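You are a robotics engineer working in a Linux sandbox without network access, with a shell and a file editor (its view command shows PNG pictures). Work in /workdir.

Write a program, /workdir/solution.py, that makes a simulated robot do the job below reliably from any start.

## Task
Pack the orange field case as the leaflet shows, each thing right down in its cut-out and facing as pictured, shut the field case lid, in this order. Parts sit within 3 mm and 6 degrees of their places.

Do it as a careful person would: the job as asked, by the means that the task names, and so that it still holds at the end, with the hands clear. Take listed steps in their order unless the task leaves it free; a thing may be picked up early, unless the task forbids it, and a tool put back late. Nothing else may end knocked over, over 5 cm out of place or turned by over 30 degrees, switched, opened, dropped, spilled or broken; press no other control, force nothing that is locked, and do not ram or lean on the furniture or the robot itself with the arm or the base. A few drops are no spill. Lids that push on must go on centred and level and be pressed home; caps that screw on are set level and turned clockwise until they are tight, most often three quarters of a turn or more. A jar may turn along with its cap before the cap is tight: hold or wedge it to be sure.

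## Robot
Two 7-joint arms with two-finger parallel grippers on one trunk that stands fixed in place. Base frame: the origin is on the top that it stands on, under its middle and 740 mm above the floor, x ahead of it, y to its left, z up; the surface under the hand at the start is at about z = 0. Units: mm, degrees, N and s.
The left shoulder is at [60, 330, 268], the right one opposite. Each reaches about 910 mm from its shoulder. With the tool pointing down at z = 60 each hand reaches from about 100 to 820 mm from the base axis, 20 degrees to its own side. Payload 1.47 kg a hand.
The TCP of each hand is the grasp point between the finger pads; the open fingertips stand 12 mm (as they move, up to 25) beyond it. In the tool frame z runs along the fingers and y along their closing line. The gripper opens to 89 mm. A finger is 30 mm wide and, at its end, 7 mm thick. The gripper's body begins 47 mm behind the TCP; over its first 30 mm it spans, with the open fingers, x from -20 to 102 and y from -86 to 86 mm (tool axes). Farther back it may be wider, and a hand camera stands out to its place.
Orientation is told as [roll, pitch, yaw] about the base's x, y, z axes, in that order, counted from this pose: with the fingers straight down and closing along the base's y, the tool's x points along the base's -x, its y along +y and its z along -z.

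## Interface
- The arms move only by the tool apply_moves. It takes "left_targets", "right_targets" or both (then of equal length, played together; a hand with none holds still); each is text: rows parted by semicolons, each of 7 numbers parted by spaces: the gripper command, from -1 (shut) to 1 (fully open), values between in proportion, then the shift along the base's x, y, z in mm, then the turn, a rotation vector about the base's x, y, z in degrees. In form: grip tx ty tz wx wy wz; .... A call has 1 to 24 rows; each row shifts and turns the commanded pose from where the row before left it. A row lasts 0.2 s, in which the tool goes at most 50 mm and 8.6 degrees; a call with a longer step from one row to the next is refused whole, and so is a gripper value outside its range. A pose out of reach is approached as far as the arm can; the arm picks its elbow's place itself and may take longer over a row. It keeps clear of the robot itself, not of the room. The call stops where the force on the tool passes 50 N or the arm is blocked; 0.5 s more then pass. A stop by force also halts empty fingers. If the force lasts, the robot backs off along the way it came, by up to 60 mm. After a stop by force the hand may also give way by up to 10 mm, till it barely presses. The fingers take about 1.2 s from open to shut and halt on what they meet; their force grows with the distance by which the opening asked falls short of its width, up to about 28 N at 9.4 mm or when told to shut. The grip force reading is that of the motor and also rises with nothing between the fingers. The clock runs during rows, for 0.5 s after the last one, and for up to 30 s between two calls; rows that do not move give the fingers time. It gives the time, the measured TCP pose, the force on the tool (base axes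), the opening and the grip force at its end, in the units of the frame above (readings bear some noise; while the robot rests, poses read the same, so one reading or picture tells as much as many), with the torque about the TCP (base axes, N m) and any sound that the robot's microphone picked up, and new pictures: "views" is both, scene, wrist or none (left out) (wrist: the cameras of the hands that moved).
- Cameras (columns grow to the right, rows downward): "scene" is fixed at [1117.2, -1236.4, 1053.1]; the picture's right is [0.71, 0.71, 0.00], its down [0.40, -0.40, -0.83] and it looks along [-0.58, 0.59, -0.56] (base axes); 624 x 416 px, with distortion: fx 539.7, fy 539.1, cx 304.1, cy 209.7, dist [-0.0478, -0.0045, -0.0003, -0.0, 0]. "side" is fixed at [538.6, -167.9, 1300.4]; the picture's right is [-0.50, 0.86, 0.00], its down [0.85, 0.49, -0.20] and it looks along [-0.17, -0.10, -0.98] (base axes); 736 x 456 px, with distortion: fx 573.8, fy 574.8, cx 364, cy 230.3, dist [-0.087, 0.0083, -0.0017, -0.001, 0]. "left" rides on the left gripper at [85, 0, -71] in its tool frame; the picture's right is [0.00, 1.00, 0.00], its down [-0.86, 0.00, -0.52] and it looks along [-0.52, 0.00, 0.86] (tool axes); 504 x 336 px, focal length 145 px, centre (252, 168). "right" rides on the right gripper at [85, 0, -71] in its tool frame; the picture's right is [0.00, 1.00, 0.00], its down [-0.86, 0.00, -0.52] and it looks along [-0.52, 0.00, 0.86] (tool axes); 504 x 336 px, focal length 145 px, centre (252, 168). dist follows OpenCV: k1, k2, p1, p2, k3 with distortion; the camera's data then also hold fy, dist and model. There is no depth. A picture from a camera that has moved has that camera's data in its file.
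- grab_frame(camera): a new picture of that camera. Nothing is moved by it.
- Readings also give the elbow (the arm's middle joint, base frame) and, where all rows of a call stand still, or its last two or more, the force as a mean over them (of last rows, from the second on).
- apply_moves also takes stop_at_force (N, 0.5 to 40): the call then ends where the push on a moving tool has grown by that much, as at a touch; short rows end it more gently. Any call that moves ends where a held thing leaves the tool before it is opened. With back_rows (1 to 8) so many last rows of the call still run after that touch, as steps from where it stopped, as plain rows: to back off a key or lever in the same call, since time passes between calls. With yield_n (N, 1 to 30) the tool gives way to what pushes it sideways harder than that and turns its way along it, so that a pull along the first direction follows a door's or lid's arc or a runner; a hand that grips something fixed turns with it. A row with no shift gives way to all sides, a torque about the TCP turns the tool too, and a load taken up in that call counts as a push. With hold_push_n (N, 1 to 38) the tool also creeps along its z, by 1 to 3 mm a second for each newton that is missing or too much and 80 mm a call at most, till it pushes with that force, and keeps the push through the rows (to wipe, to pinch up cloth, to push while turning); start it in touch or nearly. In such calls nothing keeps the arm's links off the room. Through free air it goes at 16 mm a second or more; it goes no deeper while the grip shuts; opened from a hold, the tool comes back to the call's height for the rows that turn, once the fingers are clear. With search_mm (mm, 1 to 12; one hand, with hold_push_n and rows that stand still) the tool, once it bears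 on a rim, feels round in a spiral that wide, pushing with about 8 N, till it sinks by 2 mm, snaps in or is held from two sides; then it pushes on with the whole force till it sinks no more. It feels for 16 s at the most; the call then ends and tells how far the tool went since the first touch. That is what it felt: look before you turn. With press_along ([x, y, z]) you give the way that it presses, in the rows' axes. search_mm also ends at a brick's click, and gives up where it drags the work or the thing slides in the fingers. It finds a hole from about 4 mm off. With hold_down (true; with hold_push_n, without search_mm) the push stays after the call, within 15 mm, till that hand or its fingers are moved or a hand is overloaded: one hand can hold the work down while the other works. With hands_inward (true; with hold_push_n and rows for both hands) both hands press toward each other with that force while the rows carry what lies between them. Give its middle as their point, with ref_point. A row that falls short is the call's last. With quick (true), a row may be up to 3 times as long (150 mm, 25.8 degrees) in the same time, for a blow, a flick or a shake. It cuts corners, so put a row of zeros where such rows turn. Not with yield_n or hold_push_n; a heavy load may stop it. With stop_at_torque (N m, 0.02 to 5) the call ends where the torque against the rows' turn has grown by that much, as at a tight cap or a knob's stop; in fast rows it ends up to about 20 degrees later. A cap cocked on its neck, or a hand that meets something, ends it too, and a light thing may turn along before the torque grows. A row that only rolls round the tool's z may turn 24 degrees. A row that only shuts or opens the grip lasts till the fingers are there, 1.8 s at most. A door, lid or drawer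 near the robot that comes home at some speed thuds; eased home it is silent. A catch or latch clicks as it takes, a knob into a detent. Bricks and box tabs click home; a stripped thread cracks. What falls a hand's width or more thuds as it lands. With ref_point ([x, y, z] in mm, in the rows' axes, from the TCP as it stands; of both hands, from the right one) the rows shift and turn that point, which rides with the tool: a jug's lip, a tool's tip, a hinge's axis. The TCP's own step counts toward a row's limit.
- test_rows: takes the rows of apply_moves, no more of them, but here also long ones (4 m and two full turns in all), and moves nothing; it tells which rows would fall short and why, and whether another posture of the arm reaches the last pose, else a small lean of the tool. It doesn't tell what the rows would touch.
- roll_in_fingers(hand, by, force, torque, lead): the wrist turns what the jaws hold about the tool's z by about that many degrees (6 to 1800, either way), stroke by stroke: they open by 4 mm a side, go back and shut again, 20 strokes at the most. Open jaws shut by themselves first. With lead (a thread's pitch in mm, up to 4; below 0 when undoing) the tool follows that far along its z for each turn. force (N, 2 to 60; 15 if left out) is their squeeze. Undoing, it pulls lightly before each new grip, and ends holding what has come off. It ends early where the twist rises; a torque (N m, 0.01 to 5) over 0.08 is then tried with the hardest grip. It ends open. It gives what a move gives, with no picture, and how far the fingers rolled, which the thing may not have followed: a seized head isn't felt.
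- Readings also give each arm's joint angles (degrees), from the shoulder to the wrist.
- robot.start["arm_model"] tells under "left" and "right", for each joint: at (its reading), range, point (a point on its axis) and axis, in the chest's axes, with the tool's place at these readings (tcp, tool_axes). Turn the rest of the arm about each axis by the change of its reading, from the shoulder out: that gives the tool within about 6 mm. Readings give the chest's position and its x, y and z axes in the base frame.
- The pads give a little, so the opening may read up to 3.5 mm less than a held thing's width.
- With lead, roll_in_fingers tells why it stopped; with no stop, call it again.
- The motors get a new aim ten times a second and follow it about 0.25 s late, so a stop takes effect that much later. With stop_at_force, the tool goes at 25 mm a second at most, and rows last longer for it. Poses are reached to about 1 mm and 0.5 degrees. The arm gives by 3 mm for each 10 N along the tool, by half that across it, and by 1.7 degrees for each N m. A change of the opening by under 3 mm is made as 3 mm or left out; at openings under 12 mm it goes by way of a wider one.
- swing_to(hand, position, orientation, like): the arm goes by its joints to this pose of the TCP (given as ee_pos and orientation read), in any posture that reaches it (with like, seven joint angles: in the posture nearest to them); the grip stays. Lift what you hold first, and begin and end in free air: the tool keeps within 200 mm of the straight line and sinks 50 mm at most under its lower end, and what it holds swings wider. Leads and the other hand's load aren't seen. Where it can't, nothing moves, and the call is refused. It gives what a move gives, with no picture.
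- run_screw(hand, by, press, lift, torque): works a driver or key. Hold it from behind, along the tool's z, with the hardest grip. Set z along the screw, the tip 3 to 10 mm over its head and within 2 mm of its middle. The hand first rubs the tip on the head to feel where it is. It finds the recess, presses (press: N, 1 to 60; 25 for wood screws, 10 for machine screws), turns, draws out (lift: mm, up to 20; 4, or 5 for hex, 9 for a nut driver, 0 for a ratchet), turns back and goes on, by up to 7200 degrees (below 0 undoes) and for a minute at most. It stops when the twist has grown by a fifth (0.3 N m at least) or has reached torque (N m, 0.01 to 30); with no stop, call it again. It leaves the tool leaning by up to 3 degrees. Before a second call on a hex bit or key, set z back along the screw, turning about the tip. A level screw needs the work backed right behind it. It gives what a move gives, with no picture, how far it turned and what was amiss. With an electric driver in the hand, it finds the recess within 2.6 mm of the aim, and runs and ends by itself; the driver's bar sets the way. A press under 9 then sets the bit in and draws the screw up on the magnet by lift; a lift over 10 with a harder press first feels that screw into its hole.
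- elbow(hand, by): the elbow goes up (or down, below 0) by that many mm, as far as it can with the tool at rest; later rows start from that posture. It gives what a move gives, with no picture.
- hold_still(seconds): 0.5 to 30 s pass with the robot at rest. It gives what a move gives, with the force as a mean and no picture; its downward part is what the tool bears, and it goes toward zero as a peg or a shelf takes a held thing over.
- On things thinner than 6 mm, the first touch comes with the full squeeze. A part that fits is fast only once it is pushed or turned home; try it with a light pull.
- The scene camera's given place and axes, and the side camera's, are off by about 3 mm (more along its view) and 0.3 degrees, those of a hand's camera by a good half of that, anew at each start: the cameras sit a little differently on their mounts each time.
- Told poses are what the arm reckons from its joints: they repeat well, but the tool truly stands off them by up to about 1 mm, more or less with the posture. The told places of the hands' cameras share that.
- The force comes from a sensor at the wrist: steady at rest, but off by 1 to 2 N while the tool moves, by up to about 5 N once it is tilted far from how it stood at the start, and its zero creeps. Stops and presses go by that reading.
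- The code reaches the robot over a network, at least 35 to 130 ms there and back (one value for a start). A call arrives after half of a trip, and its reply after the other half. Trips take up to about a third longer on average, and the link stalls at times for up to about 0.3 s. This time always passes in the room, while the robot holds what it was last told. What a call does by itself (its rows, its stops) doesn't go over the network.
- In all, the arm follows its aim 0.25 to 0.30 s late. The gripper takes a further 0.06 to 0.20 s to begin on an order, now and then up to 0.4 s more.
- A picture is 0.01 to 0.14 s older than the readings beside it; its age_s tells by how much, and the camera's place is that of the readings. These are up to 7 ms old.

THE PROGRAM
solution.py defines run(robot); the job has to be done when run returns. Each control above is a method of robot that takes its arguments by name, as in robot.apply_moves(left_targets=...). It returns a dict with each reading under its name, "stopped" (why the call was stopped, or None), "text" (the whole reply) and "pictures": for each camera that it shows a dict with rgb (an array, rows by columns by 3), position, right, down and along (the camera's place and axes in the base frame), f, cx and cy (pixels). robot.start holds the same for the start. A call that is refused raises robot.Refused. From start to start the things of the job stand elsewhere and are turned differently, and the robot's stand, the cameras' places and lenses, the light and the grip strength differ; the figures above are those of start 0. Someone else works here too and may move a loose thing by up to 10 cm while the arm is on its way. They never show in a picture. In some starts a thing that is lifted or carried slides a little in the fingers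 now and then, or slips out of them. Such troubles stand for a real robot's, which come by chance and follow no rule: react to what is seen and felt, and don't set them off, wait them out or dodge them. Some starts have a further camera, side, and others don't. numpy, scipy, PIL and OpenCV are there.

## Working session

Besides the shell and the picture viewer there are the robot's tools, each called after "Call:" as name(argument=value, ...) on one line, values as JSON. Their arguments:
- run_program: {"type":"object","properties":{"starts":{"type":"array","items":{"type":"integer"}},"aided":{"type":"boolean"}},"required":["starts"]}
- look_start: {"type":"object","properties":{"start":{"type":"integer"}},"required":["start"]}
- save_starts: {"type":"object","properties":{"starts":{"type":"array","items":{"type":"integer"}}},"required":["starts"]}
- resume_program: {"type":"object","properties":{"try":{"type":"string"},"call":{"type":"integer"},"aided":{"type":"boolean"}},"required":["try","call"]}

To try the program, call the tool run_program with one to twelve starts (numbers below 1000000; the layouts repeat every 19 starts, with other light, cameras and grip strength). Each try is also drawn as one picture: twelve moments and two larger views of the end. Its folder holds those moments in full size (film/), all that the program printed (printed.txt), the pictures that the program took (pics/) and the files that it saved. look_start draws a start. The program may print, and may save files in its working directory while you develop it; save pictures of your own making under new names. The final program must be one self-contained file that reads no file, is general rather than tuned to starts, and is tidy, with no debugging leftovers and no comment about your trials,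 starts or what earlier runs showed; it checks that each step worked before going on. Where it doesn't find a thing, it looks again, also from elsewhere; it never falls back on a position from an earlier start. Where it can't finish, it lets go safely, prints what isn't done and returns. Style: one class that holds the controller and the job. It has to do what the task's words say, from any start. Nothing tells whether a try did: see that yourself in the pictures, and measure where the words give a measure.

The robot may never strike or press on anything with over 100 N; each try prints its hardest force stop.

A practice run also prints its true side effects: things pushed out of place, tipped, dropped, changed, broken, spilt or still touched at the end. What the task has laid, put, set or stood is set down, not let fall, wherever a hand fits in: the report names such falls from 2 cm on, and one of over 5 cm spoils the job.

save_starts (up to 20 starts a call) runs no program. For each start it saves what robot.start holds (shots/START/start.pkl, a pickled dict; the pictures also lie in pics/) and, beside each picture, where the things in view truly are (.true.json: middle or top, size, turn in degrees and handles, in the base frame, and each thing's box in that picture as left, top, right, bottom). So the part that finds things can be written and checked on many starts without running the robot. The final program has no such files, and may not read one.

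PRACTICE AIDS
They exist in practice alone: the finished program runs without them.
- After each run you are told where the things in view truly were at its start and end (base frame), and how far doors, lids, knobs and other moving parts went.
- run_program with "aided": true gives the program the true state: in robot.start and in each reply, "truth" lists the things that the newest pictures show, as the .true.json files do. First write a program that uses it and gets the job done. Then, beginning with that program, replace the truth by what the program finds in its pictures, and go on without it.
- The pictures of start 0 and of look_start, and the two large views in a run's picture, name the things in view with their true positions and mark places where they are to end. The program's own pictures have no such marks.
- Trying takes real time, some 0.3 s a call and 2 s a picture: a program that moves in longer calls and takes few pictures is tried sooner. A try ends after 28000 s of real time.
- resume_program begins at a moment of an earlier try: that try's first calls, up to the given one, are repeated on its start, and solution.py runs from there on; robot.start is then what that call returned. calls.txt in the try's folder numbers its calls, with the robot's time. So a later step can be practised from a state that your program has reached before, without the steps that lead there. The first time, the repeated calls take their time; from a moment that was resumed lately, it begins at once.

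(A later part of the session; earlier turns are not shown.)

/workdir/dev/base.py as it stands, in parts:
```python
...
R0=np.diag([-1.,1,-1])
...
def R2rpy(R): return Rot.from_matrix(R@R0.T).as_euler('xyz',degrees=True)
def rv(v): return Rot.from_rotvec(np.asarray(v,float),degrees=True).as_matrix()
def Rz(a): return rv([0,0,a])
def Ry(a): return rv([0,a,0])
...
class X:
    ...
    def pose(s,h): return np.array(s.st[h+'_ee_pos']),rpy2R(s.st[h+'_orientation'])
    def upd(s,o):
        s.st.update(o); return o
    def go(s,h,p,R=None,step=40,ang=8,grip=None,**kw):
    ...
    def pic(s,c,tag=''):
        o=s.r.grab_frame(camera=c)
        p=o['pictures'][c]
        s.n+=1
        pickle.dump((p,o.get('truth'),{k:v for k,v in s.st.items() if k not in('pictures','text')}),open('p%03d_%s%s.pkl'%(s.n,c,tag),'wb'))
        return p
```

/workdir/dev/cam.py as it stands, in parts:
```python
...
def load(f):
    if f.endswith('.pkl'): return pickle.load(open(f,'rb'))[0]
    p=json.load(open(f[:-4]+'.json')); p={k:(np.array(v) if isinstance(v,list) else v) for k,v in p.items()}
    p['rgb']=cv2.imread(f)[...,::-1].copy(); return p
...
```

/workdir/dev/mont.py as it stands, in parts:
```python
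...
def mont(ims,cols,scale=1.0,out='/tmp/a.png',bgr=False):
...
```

View /workdir/runs/006_start12/film.png

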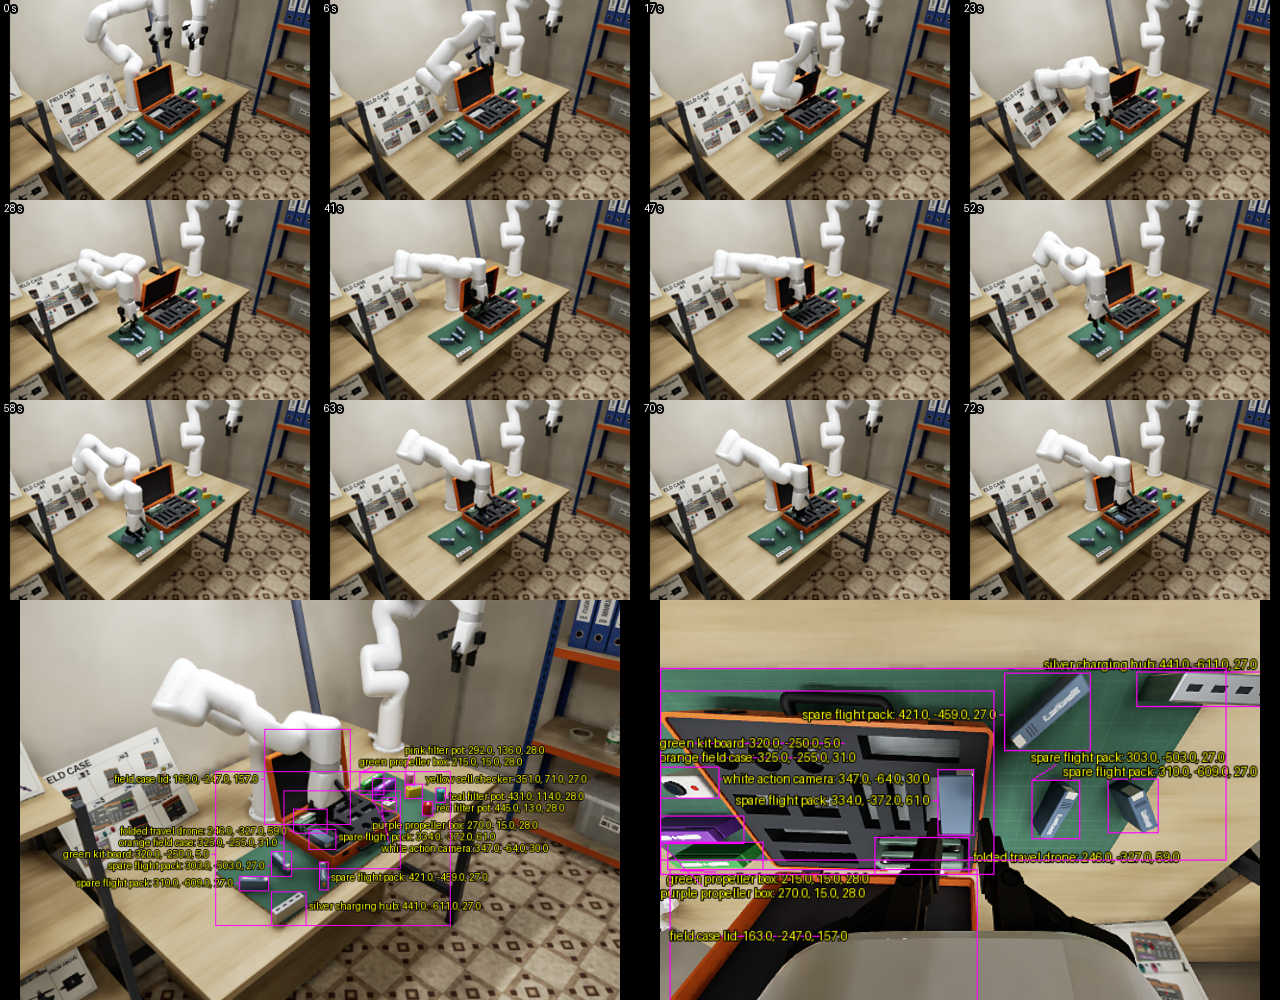

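```bash
cd /workdir/dev; cat > t2.py <<'E'
import pickle,numpy as np
np.set_printoptions(suppress=True,linewidth=170,precision=1)
from base import *
def fk(m,q,chest):
    R=np.eye(3); t=np.array(chest,float); P=[];A=[]
    for a0,p,ax,a in zip(m['at'],m['point'],m['axis'],q):
        p=np.array(p);ax=np.array(ax)
        P.append(R@p+t);A.append(R@ax)
        r=rv(ax*(a-a0)); t=t+R@(p-r@p); R=R@r
    return R@m['tcp']+t,R@np.array(m['tool_axes']).T,np.array(P),np.array(A)
if __name__=='__main__':
  for s in range(19):
    st=pickle.load(open(f'../shots/{s}/start.pkl','rb'))
    print(s,st['right_joint angles'],st['right_elbow'],st['left_joint angles'])
  for h in('right','left'):
    p,R,P,A=fk(st['arm_model'][h],[0,0,0,90,0,90,0],st['chest position']); print(p,R2rpy(R),'\n',P,'\n',A)
E
python3 t2.py; python3 -c "
from cam import *; from mont import *
import glob
mont([load(f)['rgb'] for f in sorted(glob.glob('../runs/006_start12/*.pkl'))[1:4]],3,1)"
```

```text
0 [-13.3, -9.4, -10.6, 84.1, -1.7, 105.2, 155.8] [61.1, -339.9, 566.1] [46.3, -4.4, 5.5, 82.0, 0.4, 102.3, -128.1]
1 [-48.6, -34.4, 12.3, 107.0, 7.2, 106.5, 143.7] [-13.1, -229.9, 538.9] [49.7, -5.1, 4.8, 98.2, 0.4, 86.9, -125.6]
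2 [-74.6, -17.6, 39.3, 100.5, 11.1, 93.1, 144.0] [78.9, -273.0, 560.1] [48.1, -6.6, 5.4, 99.7, 0.6, 86.9, -126.5]
3 [-65.8, -24.9, 27.3, 107.6, 11.2, 94.7, 140.2] [49.0, -246.3, 553.0] [43.4, -6.5, 7.7, 87.6, 0.9, 98.8, -128.8]
4 [-52.9, -40.7, 14.2, 118.7, 9.4, 100.9, 139.7] [-21.9, -201.2, 523.1] [43.7, -5.6, 9.5, 95.0, 0.9, 90.5, -126.7]
5 [-12.8, -28.6, -11.5, 109.2, -5.6, 98.8, 156.2] [-35.0, -319.0, 549.9] [42.1, -6.2, 8.9, 87.2, 1.0, 98.9, -128.8]
6 [-62.5, -24.7, 29.3, 100.6, 12.0, 101.0, 146.9] [45.9, -245.8, 553.1] [42.6, -3.7, 11.6, 91.2, 0.7, 92.4, -125.7]
7 [-51.7, -8.9, 18.0, 81.4, 2.9, 107.0, 147.1] [74.9, -323.1, 565.0] [52.5, -1.2, 3.7, 88.4, 0.1, 93.0, -123.9]
8 [-77.8, -20.0, 40.6, 95.9, 13.1, 99.4, 143.2] [80.0, -261.1, 556.8] [41.8, 3.2, 4.5, 81.4, -0.3, 95.5, -133.7]
9 [-55.2, -34.4, 18.0, 103.0, 10.6, 109.6, 143.4] [2.1, -218.9, 538.0] [36.4, -5.0, 16.5, 92.1, 1.4, 92.7, -127.1]
10 [-57.6, -34.8, 24.6, 110.7, 14.0, 101.2, 145.7] [10.2, -210.2, 536.0] [51.7, 0.7, 4.9, 82.4, -0.1, 96.9, -123.5]
11 [-60.3, -15.8, 32.9, 100.5, 8.5, 92.8, 152.0] [65.9, -284.0, 562.1] [52.8, -3.6, 2.7, 96.6, 0.1, 87.1, -124.5]
12 [33.3, -47.3, -9.7, 117.0, -7.6, 109.6, -156.0] [-86.0, -436.0, 504.9] [52.5, -1.7, 3.3, 88.9, 0.1, 92.8, -124.2]
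13 [-54.6, -37.2, 24.3, 111.5, 14.8, 102.9, 148.6] [-3.0, -203.9, 529.8] [49.7, -5.5, 4.6, 98.6, 0.4, 86.9, -125.8]
14 [-10.5, -23.4, -9.5, 107.0, -3.7, 96.1, 160.4] [-8.8, -326.0, 557.9] [51.3, -2.9, 4.7, 95.7, 0.3, 87.1, -124.0]
15 [-55.9, -36.0, 23.3, 103.3, 14.3, 109.7, 148.2] [2.0, -208.0, 532.9] [52.2, -2.5, 4.0, 95.3, 0.2, 87.2, -123.7]
16 [-79.6, -19.0, 42.5, 90.6, 13.1, 103.3, 144.4] [84.0, -266.1, 558.1] [49.6, -3.9, 3.7, 85.7, 0.2, 98.2, -126.8]
17 [-55.7, -33.1, 22.5, 102.7, 12.7, 108.0, 147.4] [9.1, -220.1, 540.0] [52.3, -1.2, 3.7, 87.5, 0.0, 93.7, -124.0]
18 [-78.6, -20.2, 39.8, 88.7, 13.4, 106.7, 143.4] [79.9, -261.0, 556.9] [52.6, -5.0, 2.2, 98.1, 0.2, 87.1, -125.2]
[ 531.1 -329.6  391.5] [ -0.   0. 180.] 
 [[  60.1 -329.7  267.8]
 [  60.1 -329.7  267.8]
 [  60.1 -329.7  560.9]
 [ 112.6 -329.7  560.8]
 [ 455.1 -329.8  638.3]
 [ 455.1 -329.8  638.3]
 [ 531.1 -329.7  541.3]] 
 [[ 0.  0.  1.]
 [ 0.  1.  0.]
 [-0. -0.  1.]
 [ 0.  1.  0.]
 [ 1. -0.  0.]
 [ 0.  1.  0.]
 [ 0.  0. -1.]]
[531.  330.3 391.5] [ -0.  -0. 180.] 
 [[ 60.1 330.3 267.8]
 [ 60.1 330.3 267.8]
 [ 60.1 330.3 560.8]
 [112.6 330.3 560.8]
 [455.1 330.3 638.4]
 [455.1 330.3 638.4]
 [531.1 330.3 541.3]] 
 [[ 0.  0. -1.]
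 [-0.  1.  0.]
 [-0. -0. -1.]
 [ 0.  1. -0.]
 [-1. -0. -0.]
 [ 0.  1.  0.]
 [ 0. -0.  1.]]
```

View /tmp/a.png

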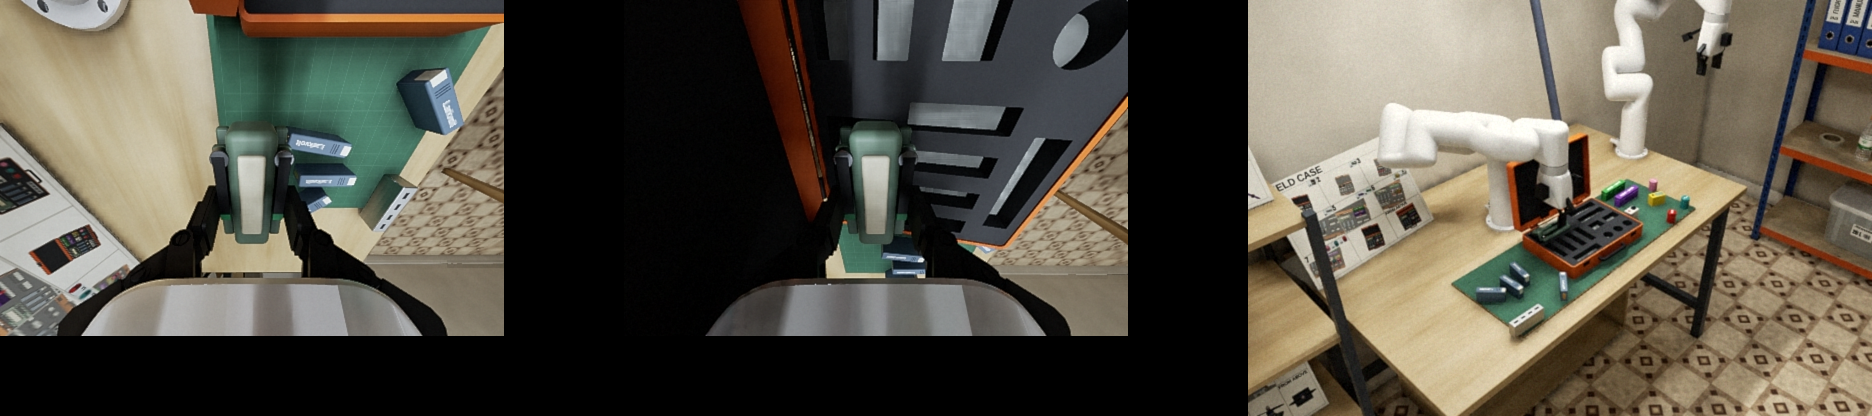

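```bash
cd /workdir; cat >> dev/base.py <<'E'
    def fk(s,h,q):
        m=s.r.start['arm_model'][h] if 'arm_model' in s.r.start else pickle.load(open('/workdir/shots/0/start.pkl','rb'))['arm_model'][h]
        R=np.eye(3); t=np.array([0,0,268.]); P=[];A=[]
        for a0,p,ax,a in zip(m['at'],m['point'],m['axis'],q):
            p=np.array(p);ax=np.array(ax)
            P.append(R@p+t);A.append(R@ax)
            r=rv(ax*(a-a0)); t=t+R@(p-r@p); R=R@r
        return R@m['tcp']+t,R@np.array(m['tool_axes']).T,np.array(P),np.array(A)
    def ik(s,h,p,R):
        sg=1 if h=='right' else -1
        az=np.degrees(np.arctan2(p[1]+330*sg,p[0]-60)); yaw=R2rpy(R)[2]
        q=np.array([sg*az,0,0,130,0,50,sg*((az-yaw)%360-180)],float); k=[0,1,3,4,5,6]
        for i in range(60):
            t,Q,P,A=s.fk(h,q); e=np.r_[p-t,200*Rot.from_matrix(R@Q.T).as_rotvec()]
            if np.linalg.norm(e)<.1: break
            J=np.c_[np.cross(A,t-P),200*A].T[:,k]; d=np.degrees(J.T@np.linalg.solve(J@J.T+25*np.eye(6),e)); q[k]+=d*min(1,20/abs(d).max())
        return q
    def swing(s,h,p,R):
        q=s.ik(h,np.array(p,float),R); t=s.st['time']
        o=s.upd(s.r.swing_to(hand=h,position=[float(v) for v in p],orientation=[float(v) for v in R2rpy(R)],like=[float(v) for v in q]))
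        print('swing',q.round(),o[h+'_joint angles'],o[h+'_ee_pos'],o[h+'_orientation'],o['stopped'],round(o['time']-t,1))
    def raw(s,d,w=(0,0,0),n=1,h='right',**k):
        o=s.upd(s.r.apply_moves(**{h+'_targets':';'.join([' '.join('%.3f'%v for v in [s.g[h],*d,*w])]*n)},**k))
        print('  raw',np.round(d,2),n,o[h+'_ee_pos'],o[h+'_orientation'],'F',o[h+'_ft_force'],o[h+'_moment'],o[h+'_gripper_width'],(o['stopped'] or '')[:70],round(o['time'],1),[l for l in o['text'].split('\n') if 'sound' in l or 'heard' in l])
        return o
    def settle(s,p,R,h='right'):
        for i in range(3):
            q,Q=s.pose(h); e=np.array(p)-q; w=Rot.from_matrix(R@Q.T).as_rotvec(degrees=True)
            if abs(e).max()<.3 and abs(w).max()<.3: break
            s.raw(e,w,h=h)
    def grip(s,w,h='right'):
        s.g[h]=w/44.5-1; s.raw((0,0,0),h=h)
def tip(w): return 12+np.sqrt(55**2-(35.465-(89-w)/2)**2)-42.04
E
cat dev/base.py > solution.py; cat >> solution.py <<'E'
def run(robot):
    x=X(robot); h='right'
    T=robot.start['truth']
    def th(n): return [t for t in T if n in t['name']]
    cx=th('lid')[0]['pivot'][0]+108
    x.swing('left',[330,380,400],Rz(180)@R0)
    x.swing(h,[480,-330,400],Rz(180)@R0)
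    x.go(h,[cx+50,-300,150],Rz(180)@R0)
    for d in [(0,0,0),(.3,0,0),(.3,0,0),(.3,0,0),(.3,0,0),(-.3,0,0),(-.3,0,0),(-.3,0,0),(0,.3,0),(0,.3,0),(0,.3,0),(0,-.3,0),(0,0,-5),(0,0,-5),(0,0,5)]: x.raw(d)
    x.pic(h,'_lid')
    x.go(h,[cx+50,-320,200],Rz(180)@Ry(-25)@R0); x.pic(h,'_lid')
    x.go(h,[cx+20,-180,200],Rz(180)@Ry(-35)@R0); x.pic(h,'_lid')
    x.go(h,[cx-30,-250,330],Rz(180)@Ry(-25)@R0); x.pic(h,'_lid')
    x.go(h,[cx+20,-326,110],Rz(270)@R0,grip=55/44.5-1); x.pic(h,'_lid')
    x.go(h,[cx-35,-326,110],Rz(270)@R0)
    x.raw((-2,0,0),n=20,stop_at_force=2.5); x.pic('side'); x.pic('scene')
    x.go(h,[cx-30,-326,110]); x.go(h,[cx-30,-326,78])
    x.raw((-2,0,0),n=22,stop_at_force=2.5); print(x.st['right_joint angles'])
    x.go(h,[cx-30,-326,78]); x.grip(22)
    x.go(h,[cx-30,-174,110]); x.go(h,[cx-50,-174,110])
    x.raw((-2,0,0),n=24,stop_at_force=2.5)
    x.go(h,[cx-40,-174,110]); x.go(h,[cx-40,-174,80])
    x.raw((-2,0,0),n=24,stop_at_force=2.5)
    x.go(h,[cx-40,-174,80]);x.go(h,[cx,-174,150])
E
```

```text
(no output)
```

Call:
run_program(starts=[12], aided=true)

```text
start 12: the program ran to its end; ended at 62 s after 44 calls; force stops 0; side effects: none; picture: runs/007_start12/film.png
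truly, at the start (base frame, mm): folded travel drone middle [225.0, -525.0, 28.0], turned 90.0 degrees; spare flight pack middle [309.0, -609.0, 27.0], turned 131.0 degrees; spare flight pack middle [325.0, -553.0, 27.0], turned 90.0 degrees; spare flight pack middle [303.0, -503.0, 27.0], turned 80.0 degrees; spare flight pack middle [421.0, -459.0, 27.0], turned -134.0 degrees; green propeller box middle [215.0, 15.0, 28.0], turned 90.0 degrees; purple propeller box middle [270.0, 15.0, 28.0], turned 90.0 degrees; white action camera middle [347.0, -64.0, 30.0], turned -89.0 degrees; yellow cell checker middle [351.0, 71.0, 27.0], turned -113.0 degrees; red filter pot middle [445.0, 13.0, 28.0], turned 119.0 degrees; teal filter pot middle [431.0, 114.0, 28.0], turned -101.0 degrees; pink filter pot middle [292.0, 136.0, 28.0], turned -4.0 degrees; silver charging hub middle [441.0, -611.0, 27.0], turned 88.0 degrees; field case lid middle [168.0, -250.0, 156.0], turned to 102.0 degrees (shut 0.0, open 102.0); orange field case middle [332.0, -250.0, 31.0], turned 90.0 degrees; green kit board middle [320.0, -250.0, 5.0], turned 90.0 degrees
truly, at the end (base frame, mm): folded travel drone middle [225.0, -525.0, 28.0], turned 90.0 degrees; spare flight pack middle [309.0, -609.0, 27.0], turned 131.0 degrees; spare flight pack middle [325.0, -553.0, 27.0], turned 90.0 degrees; spare flight pack middle [303.0, -503.0, 27.0], turned 80.0 degrees; spare flight pack middle [421.0, -459.0, 27.0], turned -134.0 degrees; green propeller box middle [215.0, 15.0, 28.0], turned 90.0 degrees; purple propeller box middle [270.0, 15.0, 28.0], turned 90.0 degrees; white action camera middle [347.0, -64.0, 30.0], turned -89.0 degrees; yellow cell checker middle [351.0, 71.0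, 27.0], turned -113.0 degrees; red filter pot middle [445.0, 13.0, 28.0], turned 119.0 degrees; teal filter pot middle [431.0, 114.0, 28.0], turned -101.0 degrees; pink filter pot middle [292.0, 136.0, 28.0], turned -4.0 degrees; silver charging hub middle [441.0, -611.0, 27.0], turned 88.0 degrees; field case lid middle [168.0, -250.0, 156.0], turned to 102.0 degrees (shut 0.0, open 102.0); orange field case middle [332.0, -250.0, 31.0], turned 90.0 degrees; green kit board middle [320.0, -250.0, 5.0], turned 90.0 degrees
truly, parts that move: field case lid turns from 0 (shut) to 102 (open) degrees: 102 at the start, 102 to 102 on the way, 102 at the end
.1, 0.2]
right go [ 340. -180.  200.] err [-0.4  0.9  0.4] [-0.4  0.1  0.2] J [10.7, 0.2, 9.1, 121.9, 10.8, 91.5, 16.8] F [0.4, 0.2, 0.0]
right go [ 290. -250.  330.] err [-0.3 -1.2  0.4] [ 0.5  0.3 -0.3] J [7.3, -24.9, 4.0, 122.8, 7.1, 106.7, 11.3] F [0.0, -0.1, 0.1]
right go [ 340. -326.  110.] err [ 0.5  1.  -0.6] [-0.3 -0.1  0.2] J [18.7, -28.4, -19.4, 163.6, -13.5, 44.1, -78.9] F [-0.1, -0.2, 0.2]
right go [ 285. -326.  110.] err [ 0.2  0.  -0.2] [0.  0.  0.1] J [14.9, -44.7, -17.3, 173.0, -15.5, 51.5, -77.9] F [-0.3, -0.4, -0.1]
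  raw [-2  0  0] 20 [245.7, -326.7, 109.3] [0.2, 0.4, -89.9] F [0.2, 0.1, 0.2] [-0.02, 0.03, 0.0] 54.8  34.8 []
right go [ 290. -326.  110.] err [-1.1  0.2  0.3] [-0.   0.2  0. ] J [15.3, -43.6, -17.8, 172.3, -15.3, 50.9, -78.1] F [-0.2, -0.4, 0.2]
right go [ 290. -326.   78.] err [-0.1 -0.4  0.2] [0. 0. 0.] J [15.0, -36.2, -19.5, 174.8, -16.8, 41.1, -78.1] F [-0.2, 0.0, 0.1]
  raw [-2  0  0] 22 [247.1, -325.8, 77.5] [0.1, 0.5, -89.9] F [-0.1, 0.0, 0.4] [0.0, -0.01, 0.0] 54.8  41.8 []
[24.2, -58.0, -37.5, 181.1, -37.5, 56.8, -65.3]
right go [ 290. -326.   78.] err [-0.2  0.1  0.5] [-0.1 -0.  -0.1] J [31.9, -42.0, -41.1, 173.4, -36.4, 46.9, -64.3] F [0.0, -0.4, 0.3]
  raw [0 0 0] 1 [289.7, -325.9, 78.5] [0.1, 0.4, -90.0] F [0.1, -0.3, 0.4] [0.04, 0.02, 0.0] 22.0  44.4 []
right go [ 290. -174.  110.] err [-0.7 -0.1 -0.5] [-0.2 -0.1  0.1] J [57.2, -30.5, -25.6, 164.1, -17.9, 45.1, -42.5] F [0.2, -0.1, 0.1]
right go [ 270. -174.  110.] err [ 0.7 -0.7  0. ] [ 0.3  0.  -0. ] J [56.7, -34.8, -23.5, 167.0, -17.9, 46.5, -40.5] F [0.0, -0.3, 0.3]
  raw [-2  0  0] 24 [228.5, -173.7, 110.8] [0.1, 0.5, -89.9] F [0.5, -0.2, 0.6] [0.0, 0.03, 0.01] 22.0 stopped in row 23 (right hand): the force on the tool changed by as mu 51.8 []
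right go [ 280. -174.  110.] err [ 0.7 -0.5 -0.8] [-0.1  0.2 -0.1] J [56.3, -32.1, -24.2, 165.4, -17.2, 45.5, -42.3] F [-0.2, 0.2, 0.1]
right go [ 280. -174.   80.] err [-0.4 -0.2  0.5] [ 0.  -0.2  0.1] J [56.6, -26.4, -25.3, 167.6, -17.7, 37.7, -42.4] F [-0.1, 0.0, 0.2]
  raw [-2  0  0] 24 [235.0, -173.5, 80.8] [0.1, 0.5, -89.9] F [0.6, -0.8, 0.0] [0.1, 0.02, 0.01] 22.0 stopped in row 24 (right hand): the force on the tool changed by as mu 59.0 []
right go [ 280. -174.   80.] err [ 0.3 -0.3 -0.9] [-0.1 -0.  -0.1] J [56.0, -25.9, -24.9, 167.6, -17.2, 37.1, -42.9] F [-0.5, -0.2, 0.3]
right go [ 320. -174.  150.] err [-1.   0.3  0.5] [0.1 0.  0.1] J [55.3, -30.3, -24.6, 156.3, -15.0, 52.2, -47.1] F [-0.4, -0.1, 0.4]
```

```bash
cd /workdir; sed -n 1,21p runs/007_start12/printed.txt | cut -c1-170; cd dev; python3 -c "
from cam import *; from mont import *
import glob
mont([load(f)['rgb'] for f in sorted(glob.glob('../runs/007_start12/*lid.pkl'))][:4],2,1.6)"
```

```text
swing [-10. -37.   0. 121.  -0.  96. -10.] [-9.8, -37.0, -0.7, 120.9, -0.1, 96.1, -10.2] [329.4, 380.7, 399.9] [0.3, 0.0, -179.8] None 3.0
swing [ -0. -10.   0.  99.   0.  91.  -0.] [1.4, -9.6, -1.3, 98.9, -0.2, 90.8, 0.2] [480.1, -330.1, 399.8] [0.0, -0.1, 179.9] None 3.9
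right go [ 370. -300.  150.] err [ 0.3  0.5 -0.3] [0.  0.1 0. ] J [3.4, -25.1, 2.2, 154.8, 1.2, 50.5, 4.6] F [-0.2, 0.1, -0.3]
  raw [0 0 0] 1 [370.2, -299.6, 149.8] [0.0, -0.1, 180.0] F [-0.3, 0.0, -0.5] [0.0, -0.04, 0.0] 88.7  9.7 []
  raw [0.3 0.  0. ] 1 [370.3, -299.6, 149.8] [0.0, -0.1, 180.0] F [-0.3, 0.0, -0.5] [0.01, -0.04, 0.0] 88.7  10.6 []
  raw [0.3 0.  0. ] 1 [370.2, -299.6, 149.8] [0.0, -0.1, 180.0] F [-0.3, 0.0, -0.5] [0.0, -0.04, 0.0] 88.7  11.4 []
  raw [0.3 0.  0. ] 1 [370.3, -299.6, 149.8] [0.0, -0.1, 180.0] F [-0.3, -0.1, -0.4] [0.02, -0.05, 0.0] 88.7  12.2 []
  raw [0.3 0.  0. ] 1 [371.0, -300.7, 149.7] [0.0, -0.1, 180.0] F [0.0, 0.1, -0.5] [-0.02, 0.0, 0.0] 88.7  13.0 []
  raw [-0.3  0.   0. ] 1 [370.9, -300.6, 149.7] [0.0, -0.1, 180.0] F [0.0, 0.1, -0.4] [-0.01, 0.0, 0.0] 88.7  13.9 []
  raw [-0.3  0.   0. ] 1 [370.9, -300.6, 149.7] [0.0, -0.1, 180.0] F [-0.1, 0.1, -0.5] [-0.01, -0.01, 0.0] 88.7  14.7 []
  raw [-0.3  0.   0. ] 1 [370.3, -299.6, 149.6] [0.0, -0.1, -180.0] F [0.0, 0.0, -0.3] [0.0, 0.0, 0.0] 88.7  15.5 []
  raw [0.  0.3 0. ] 1 [370.3, -299.7, 149.6] [0.0, -0.1, 180.0] F [0.1, -0.1, -0.3] [0.01, 0.01, 0.0] 88.7  16.3 []
  raw [0.  0.3 0. ] 1 [370.3, -299.7, 149.6] [0.0, -0.1, 180.0] F [0.1, 0.0, -0.4] [-0.01, 0.02, 0.0] 88.7  17.1 []
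  raw [0.  0.3 0. ] 1 [370.3, -299.7, 149.6] [0.0, -0.1, 180.0] F [0.1, 0.0, -0.4] [-0.01, 0.02, 0.0] 88.7  17.9 []
  raw [ 0.  -0.3  0. ] 1 [370.4, -299.7, 149.6] [0.0, -0.1, 180.0] F [0.1, -0.1, -0.3] [0.01, 0.01, 0.0] 88.7  18.8 []
  raw [ 0  0 -5] 1 [370.6, -299.8, 145.2] [0.0, -0.1, 180.0] F [-0.2, 0.1, 0.0] [-0.02, -0.03, 0.01] 88.7  19.6 []
  raw [ 0  0 -5] 1 [370.1, -299.1, 140.2] [0.0, -0.1, -180.0] F [0.1, -0.3, 0.4] [0.05, 0.02, 0.01] 88.7  20.4 []
  raw [0 0 5] 1 [370.6, -299.0, 145.5] [0.0, -0.1, -180.0] F [-0.2, 0.0, -0.1] [0.0, -0.03, -0.01] 88.7  21.3 []
right go [ 370. -320.  200.] err [ 0.1  0.1 -0.9] [ 0.  -0.5  0.1] J [1.9, -8.2, -0.4, 129.3, 0.5, 83.5, 1.2] F [-0.1, -0.1, 0.2]
right go [ 340. -180.  200.] err [-0.4  0.9  0.4] [-0.4  0.1  0.2] J [10.7, 0.2, 9.1, 121.9, 10.8, 91.5, 16.8] F [0.4, 0.2, 0.0]
right go [ 290. -250.  330.] err [-0.3 -1.2  0.4] [ 0.5  0.3 -0.3] J [7.3, -24.9, 4.0, 122.8, 7.1, 106.7, 11.3] F [0.0, -0.1, 0.1]
```

View /tmp/a.png

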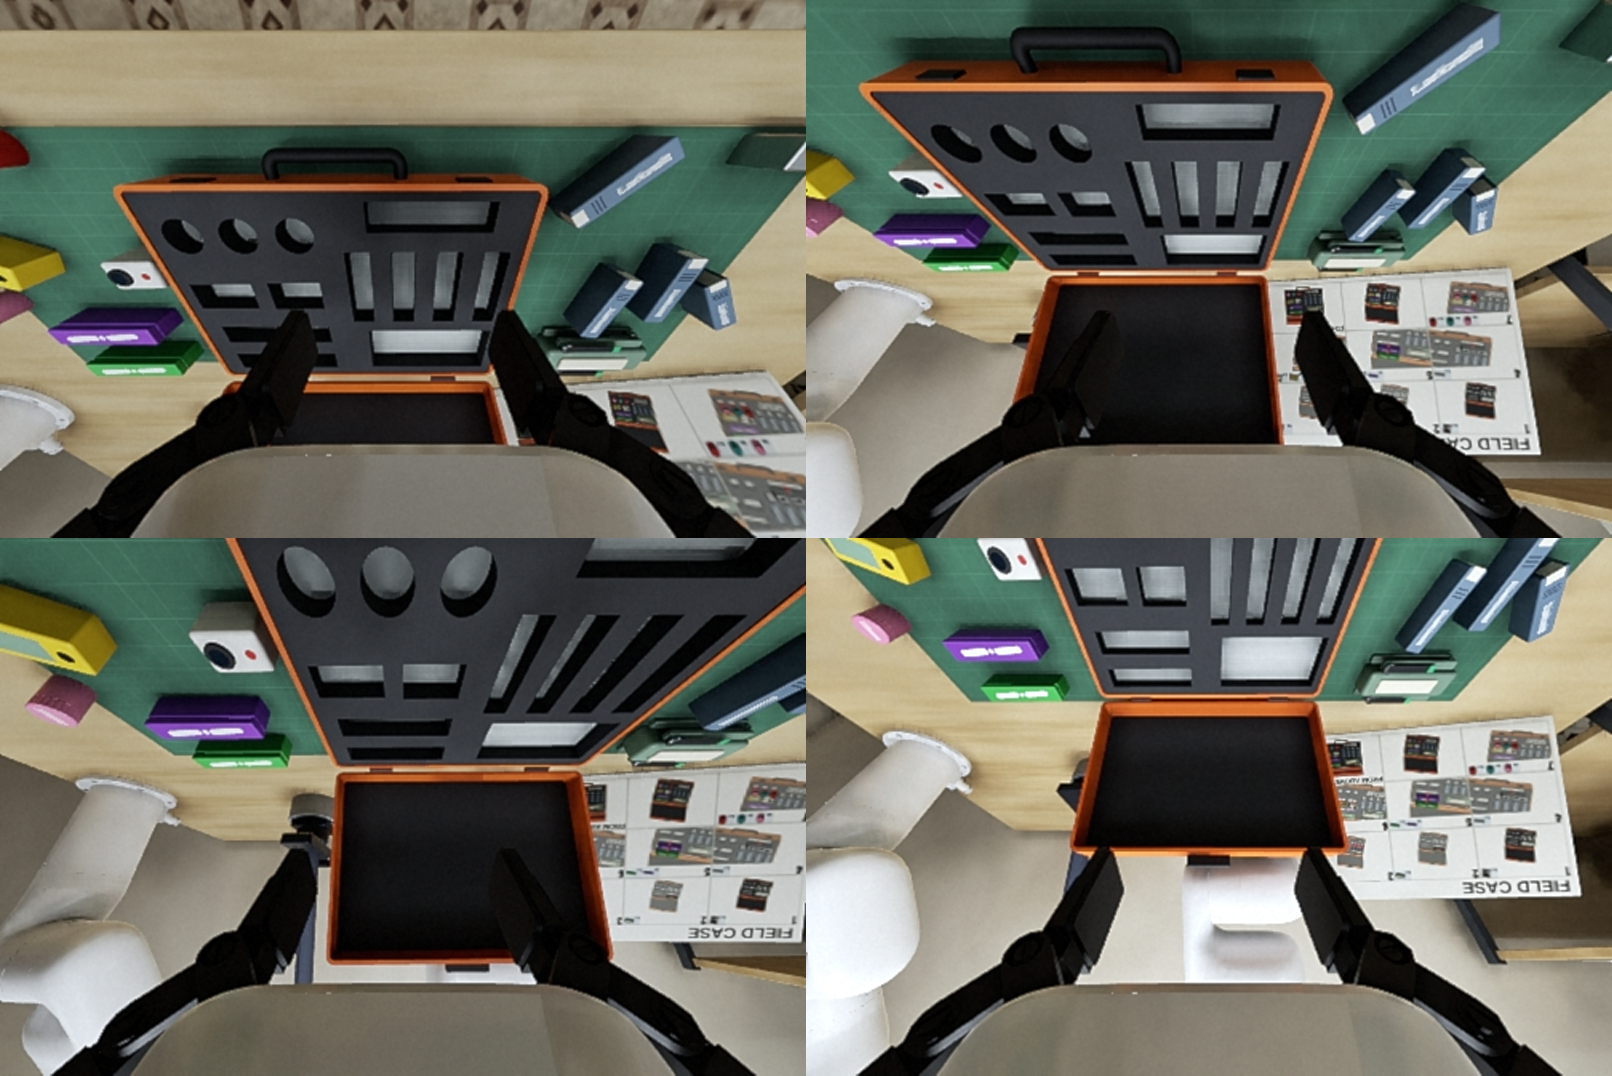

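```bash
cd /workdir; cat dev/base.py > solution.py; cat >> solution.py <<'E'
def run(robot):
    x=X(robot); h='right'
    T=robot.start['truth']
    def th(n): return [t for t in T if n in t['name']]
    cx=th('lid')[0]['pivot'][0]+108
    x.swing('left',[330,380,400],Rz(180)@R0)
    x.swing(h,[480,-330,400],Rz(180)@R0)
    x.go(h,[cx+50,-400,150],Rz(180)@R0)
    def pp(t,slot,yaw,wd,yaw1,offs=[(0,0)]):
        c=np.array(t['centre'],float); top=t['foot_top_z'][1]; H=t['size'][2]
        z=top-(H-20-2.5)+tip(wd)
        R=Rz(yaw)@R0; R1=Rz(yaw1)@R0
        x.go(h,[cx+30,c[1],150],R,grip=min(1,(wd+16)/44.5-1)); x.go(h,[c[0],c[1],100],R); x.pic(h,'_pre')
        x.go(h,[c[0],c[1],z],R,step=15); x.settle([c[0],c[1],z],R); x.grip(0); e=x.pose(h)[0]-[c[0],c[1],z]
        x.go(h,[c[0],c[1],130],R,step=20)
        x.go(h,[cx+30,c[1],130],R)
        s=np.array([cx+slot[0],-250+slot[1]])
        x.go(h,[cx+30,s[1],130],R1)
        zz=z-9+32
        x.go(h,[*s,zz+40],R1); 
        for k,o in enumerate(offs):
            x.go(h,[*(s+o),zz+23],R1,step=15); x.settle([*(s+o),zz+23],R1)
            if k==0: x.pic(h,'_hover')
            x.raw((0,0,0),n=3)
            x.raw((0,0,-1.5),n=6,stop_at_force=4); print('  foam',zz+20,'off',o)
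            if x.pose(h)[0][2]>zz+17: x.raw((0,0,-1.5)); x.raw((0,0,0),n=3); continue
            x.raw((0,0,-3),n=8,stop_at_force=8); print('  want',zz); break
        x.grip(wd+6)
        x.go(h,[*s,zz+30],R1,step=10); x.pic(h,'_after')
        x.go(h,[cx+30,s[1],150],R1)
    d=th('drone')[0]
    pp(d,(-64,-76),d['yaw']+180,54,270,[(0,0),(1,0),(0,1),(-1,0),(0,-1)])
    p=th('pack')
    pp(p[0],(14,-126),180,19,180,[(3,0),(-3,0),(0,3),(0,-3),(1.5,0),(0,1.5),(0,0)])
    pp(p[1],(14,-88),180,19,180,[(-2,0),(-1.5,0),(-1,0),(0,0)])
    pp(p[2],(14,-50),180,19,180,[(0,-2),(0,-1.5),(0,-1),(0,0)])
    pp(p[3],(14,-12),180,19,180,[(0,0),(1,0),(0,1),(-1,0),(0,-1)])
    pp(th('green')[0],(-81,76),270,22,270,[(0,0),(1,0),(0,1),(-1,0),(0,-1)])
    pp(th('red')[0],(65,34),270,28,270,[(0,3),(3,0),(0,2),(0,1.5),(0,1),(0,0)])
    piv=np.array([cx-108,-250,53.])
    x.go(h,[cx+30,-180,340],Rz(180)@R0,grip=-1)
    def pt(a,r,d):
        a=np.radians(a); return piv+[r*np.cos(a)-d*np.sin(a),70,r*np.sin(a)+d*np.cos(a)]
    x.go(h,pt(102,195,50)+[0,0,90]); x.go(h,pt(102,195,50)+[0,0,25])
    for a in range(102,-1,-6):
        d=30+15*np.sin(np.radians(a))+2
        x.go(h,pt(a,190,d)+[0,0,25],stop_at_force=15)
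        o=robot.hold_still(seconds=.6); print(a,[t['now'] for t in o['truth'] if 'lid' in t['name']],o['right_ft_force'],[k for k in o if 'sound' in k or 'hear' in k])
    x.raw((0,0,-1),n=10,stop_at_force=20); print(x.st['text'])
    x.go(h,x.pose(h)[0]+[0,0,100]); x.pic(h,'_closed')
E
```

```text
(no output)
```

Call:
run_program(starts=[2], aided=true)

```text
start 2: the program ran to its end; ended at 334 s after 301 calls; force stops 0; side effects: none; picture: runs/008_start2/film.png
truly, at the start (base frame, mm): folded travel drone middle [325.0, -525.0, 28.0], turned 90.0 degrees; spare flight pack middle [425.0, -605.0, 27.0], turned 90.0 degrees; spare flight pack middle [425.0, -553.0, 27.0], turned 90.0 degrees; spare flight pack middle [425.0, -501.0, 27.0], turned 90.0 degrees; spare flight pack middle [425.0, -449.0, 27.0], turned 90.0 degrees; green propeller box middle [315.0, 15.0, 28.0], turned 90.0 degrees; purple propeller box middle [370.0, 15.0, 28.0], turned 90.0 degrees; white action camera middle [494.0, -51.0, 30.0], turned 161.0 degrees; yellow cell checker middle [455.0, 82.0, 27.0], turned -8.0 degrees; red filter pot middle [417.0, -44.0, 28.0], turned 150.0 degrees; teal filter pot middle [244.0, 104.0, 14.0], turned -90.0 degrees; pink filter pot middle [531.0, 124.0, 28.0], turned 50.0 degrees; silver charging hub middle [587.0, -505.0, 11.0], turned -87.0 degrees; field case lid middle [268.0, -250.0, 156.0], turned to 102.0 degrees (shut 0.0, open 102.0); orange field case middle [432.0, -250.0, 31.0], turned 90.0 degrees; green kit board middle [420.0, -250.0, 5.0], turned 90.0 degrees
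truly, at the end (base frame, mm): folded travel drone middle [356.0, -326.0, 50.0], turned 90.0 degrees; spare flight pack middle [435.0, -375.0, 49.0], turned 90.0 degrees; spare flight pack middle [434.0, -338.0, 49.0], turned 90.0 degrees; spare flight pack middle [434.0, -301.0, 49.0], turned 90.0 degrees; spare flight pack middle [434.0, -263.0, 49.0], turned 90.0 degrees; green propeller box middle [319.0, 59.0, 20.0], turned 94.0 degrees; purple propeller box middle [370.0, 16.0, 28.0], turned 90.0 degrees; white action camera middle [494.0, -51.0, 30.0], turned 161.0 degrees; yellow cell checker middle [455.0, 82.0, 27.0], turned -8.0 degrees; red filter pot middle [486.0, -215.0, 50.0], turned 152.0 degrees; teal filter pot middle [244.0, 104.0, 14.0], turned -90.0 degrees; pink filter pot middle [531.0, 124.0, 28.0], turned 50.0 degrees; silver charging hub middle [587.0, -505.0, 11.0], turned -87.0 degrees; field case lid middle [268.0, -250.0, 156.0], turned to 102.0 degrees (shut 0.0, open 102.0); orange field case middle [432.0, -250.0, 31.0], turned 90.0 degrees; green kit board middle [420.0, -250.0, 5.0], turned 90.0 degrees
truly, parts that move: field case lid turns from 0 (shut) to 102 (open) degrees: 102 at the start, 102 to 102 on the way, 102 at the end
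.1 -180.   248.1] err [ 0.  -0.1 -0.1] [-0.1  0.1  0. ] J [6.9, -18.7, 14.7, 131.8, 5.3, 66.8, 20.0] F [0.0, 0.1, -0.3]
48 [102.0] [-0.2, 0.1, 0.3] []
right go [ 425.1 -180.   236.4] err [-0.4 -0.6  0.2] [ 0.1 -0.  -0. ] J [6.3, -14.9, 14.7, 130.4, 4.4, 64.5, 19.9] F [0.0, 0.1, 0.3]
42 [102.0] [0.1, 0.0, 0.2] []
right go [ 441.7 -180.   222.7] err [-0.1  0.5 -0.9] [-0.1  0.   0. ] J [5.8, -10.8, 14.8, 129.1, 3.4, 61.9, 20.1] F [-0.1, 0.0, 0.2]
36 [102.0] [0.0, 0.0, 0.3] []
right go [ 456.8 -180.   207.2] err [ 0.3 -0.2  0.6] [0. 0. 0.] J [5.4, -7.2, 14.7, 127.9, 2.4, 59.5, 20.1] F [-0.1, -0.1, 0.3]
30 [102.0] [0.0, 0.0, 0.3] []
right go [ 470.1 -180.   190.1] err [ 0.   0.  -0.9] [ 0.   0.  -0.1] J [5.2, -3.5, 14.6, 127.2, 1.3, 56.6, 20.4] F [0.1, 0.0, 0.2]
24 [102.0] [0.1, -0.1, 0.2] []
right go [ 481.4 -180.   171.6] err [-0.1 -0.3  1.1] [-0.  -0.   0.1] J [5.0, -0.2, 14.5, 126.7, 0.3, 54.0, 20.6] F [-0.2, -0.1, 0.2]
18 [102.0] [-0.2, -0.1, 0.2] []
right go [ 490.5 -180.   151.9] err [-0.7  0.4 -0.8] [0. 0. 0.] J [5.0, 3.2, 14.3, 126.6, -0.7, 50.8, 21.1] F [0.0, -0.1, 0.4]
12 [102.0] [-0.1, 0.0, 0.3] []
right go [ 497.5 -180.   131.2] err [1.6 0.1 0.7] [-0.  -0.1 -0.1] J [5.0, 6.5, 14.0, 126.1, -1.9, 47.9, 21.6] F [0.4, -0.1, 0.6]
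6 [102.0] [0.1, -0.2, 0.3] []
right go [ 502. -180.  110.] err [-1.3 -0.3 -0.5] [0.  0.1 0.1] J [5.2, 9.3, 13.8, 126.9, -2.9, 44.6, 22.2] F [-0.1, 0.0, 0.3]
0 [102.0] [0.0, -0.1, 0.1] []
  raw [ 0  0 -1] 10 [501.1, -180.0, 99.7] [0.0, -0.5, 178.7] F [0.0, 0.1, 0.3] [-0.03, 0.0, 0.01] 0.0  333.1 []
time: 333.1
left_ee_pos: [330.0, 380.0, 399.7]
left_orientation: [0.2, -0.1, 180.0]
left_ft_force: [-0.4, 0.1, -0.2]
left_moment: [-0.01, -0.07, 0.0]
left_gripper_width: 88.8
left_finger_force: 0.1
left_joint angles: [-9.4, -36.8, -0.7, 120.8, -0.3, 96.1, -10.1]
left_elbow: [-72.1, 309.2, 534.1]
right_ee_pos: [501.1, -180.0, 99.7]
right_orientation: [0.0, -0.5, 178.7]
right_ft_force: [0.0, 0.1, 0.3]
right_moment: [-0.03, 0.0, 0.01]
right_gripper_width: 0.0
right_finger_force: 19.5
right_joint angles: [5.3, 10.4, 13.6, 127.4, -3.3, 43.0, 22.5]
right_elbow: [161.0, -308.0, 546.9]
right joints allow a turn about the tool's z of: [160.0, -230.0]
chest position: [-0.1, 0.0, 268.0]
chest axes: [[1.0, 0.0, 0.0], [0.0, 1.0, 0.0], [0.0, 0.0, 1.0]]
hardest press of base, trunk or arm so far: 97 N
stops so far: 3
right go [ 501.1 -180.   199.7] err [-0.1 -0.7  0.5] [ 0.1 -0.1 -0. ] J [4.8, 1.2, 13.9, 120.3, -0.1, 58.9, 20.1] F [0.1, -0.5, -0.1]
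```

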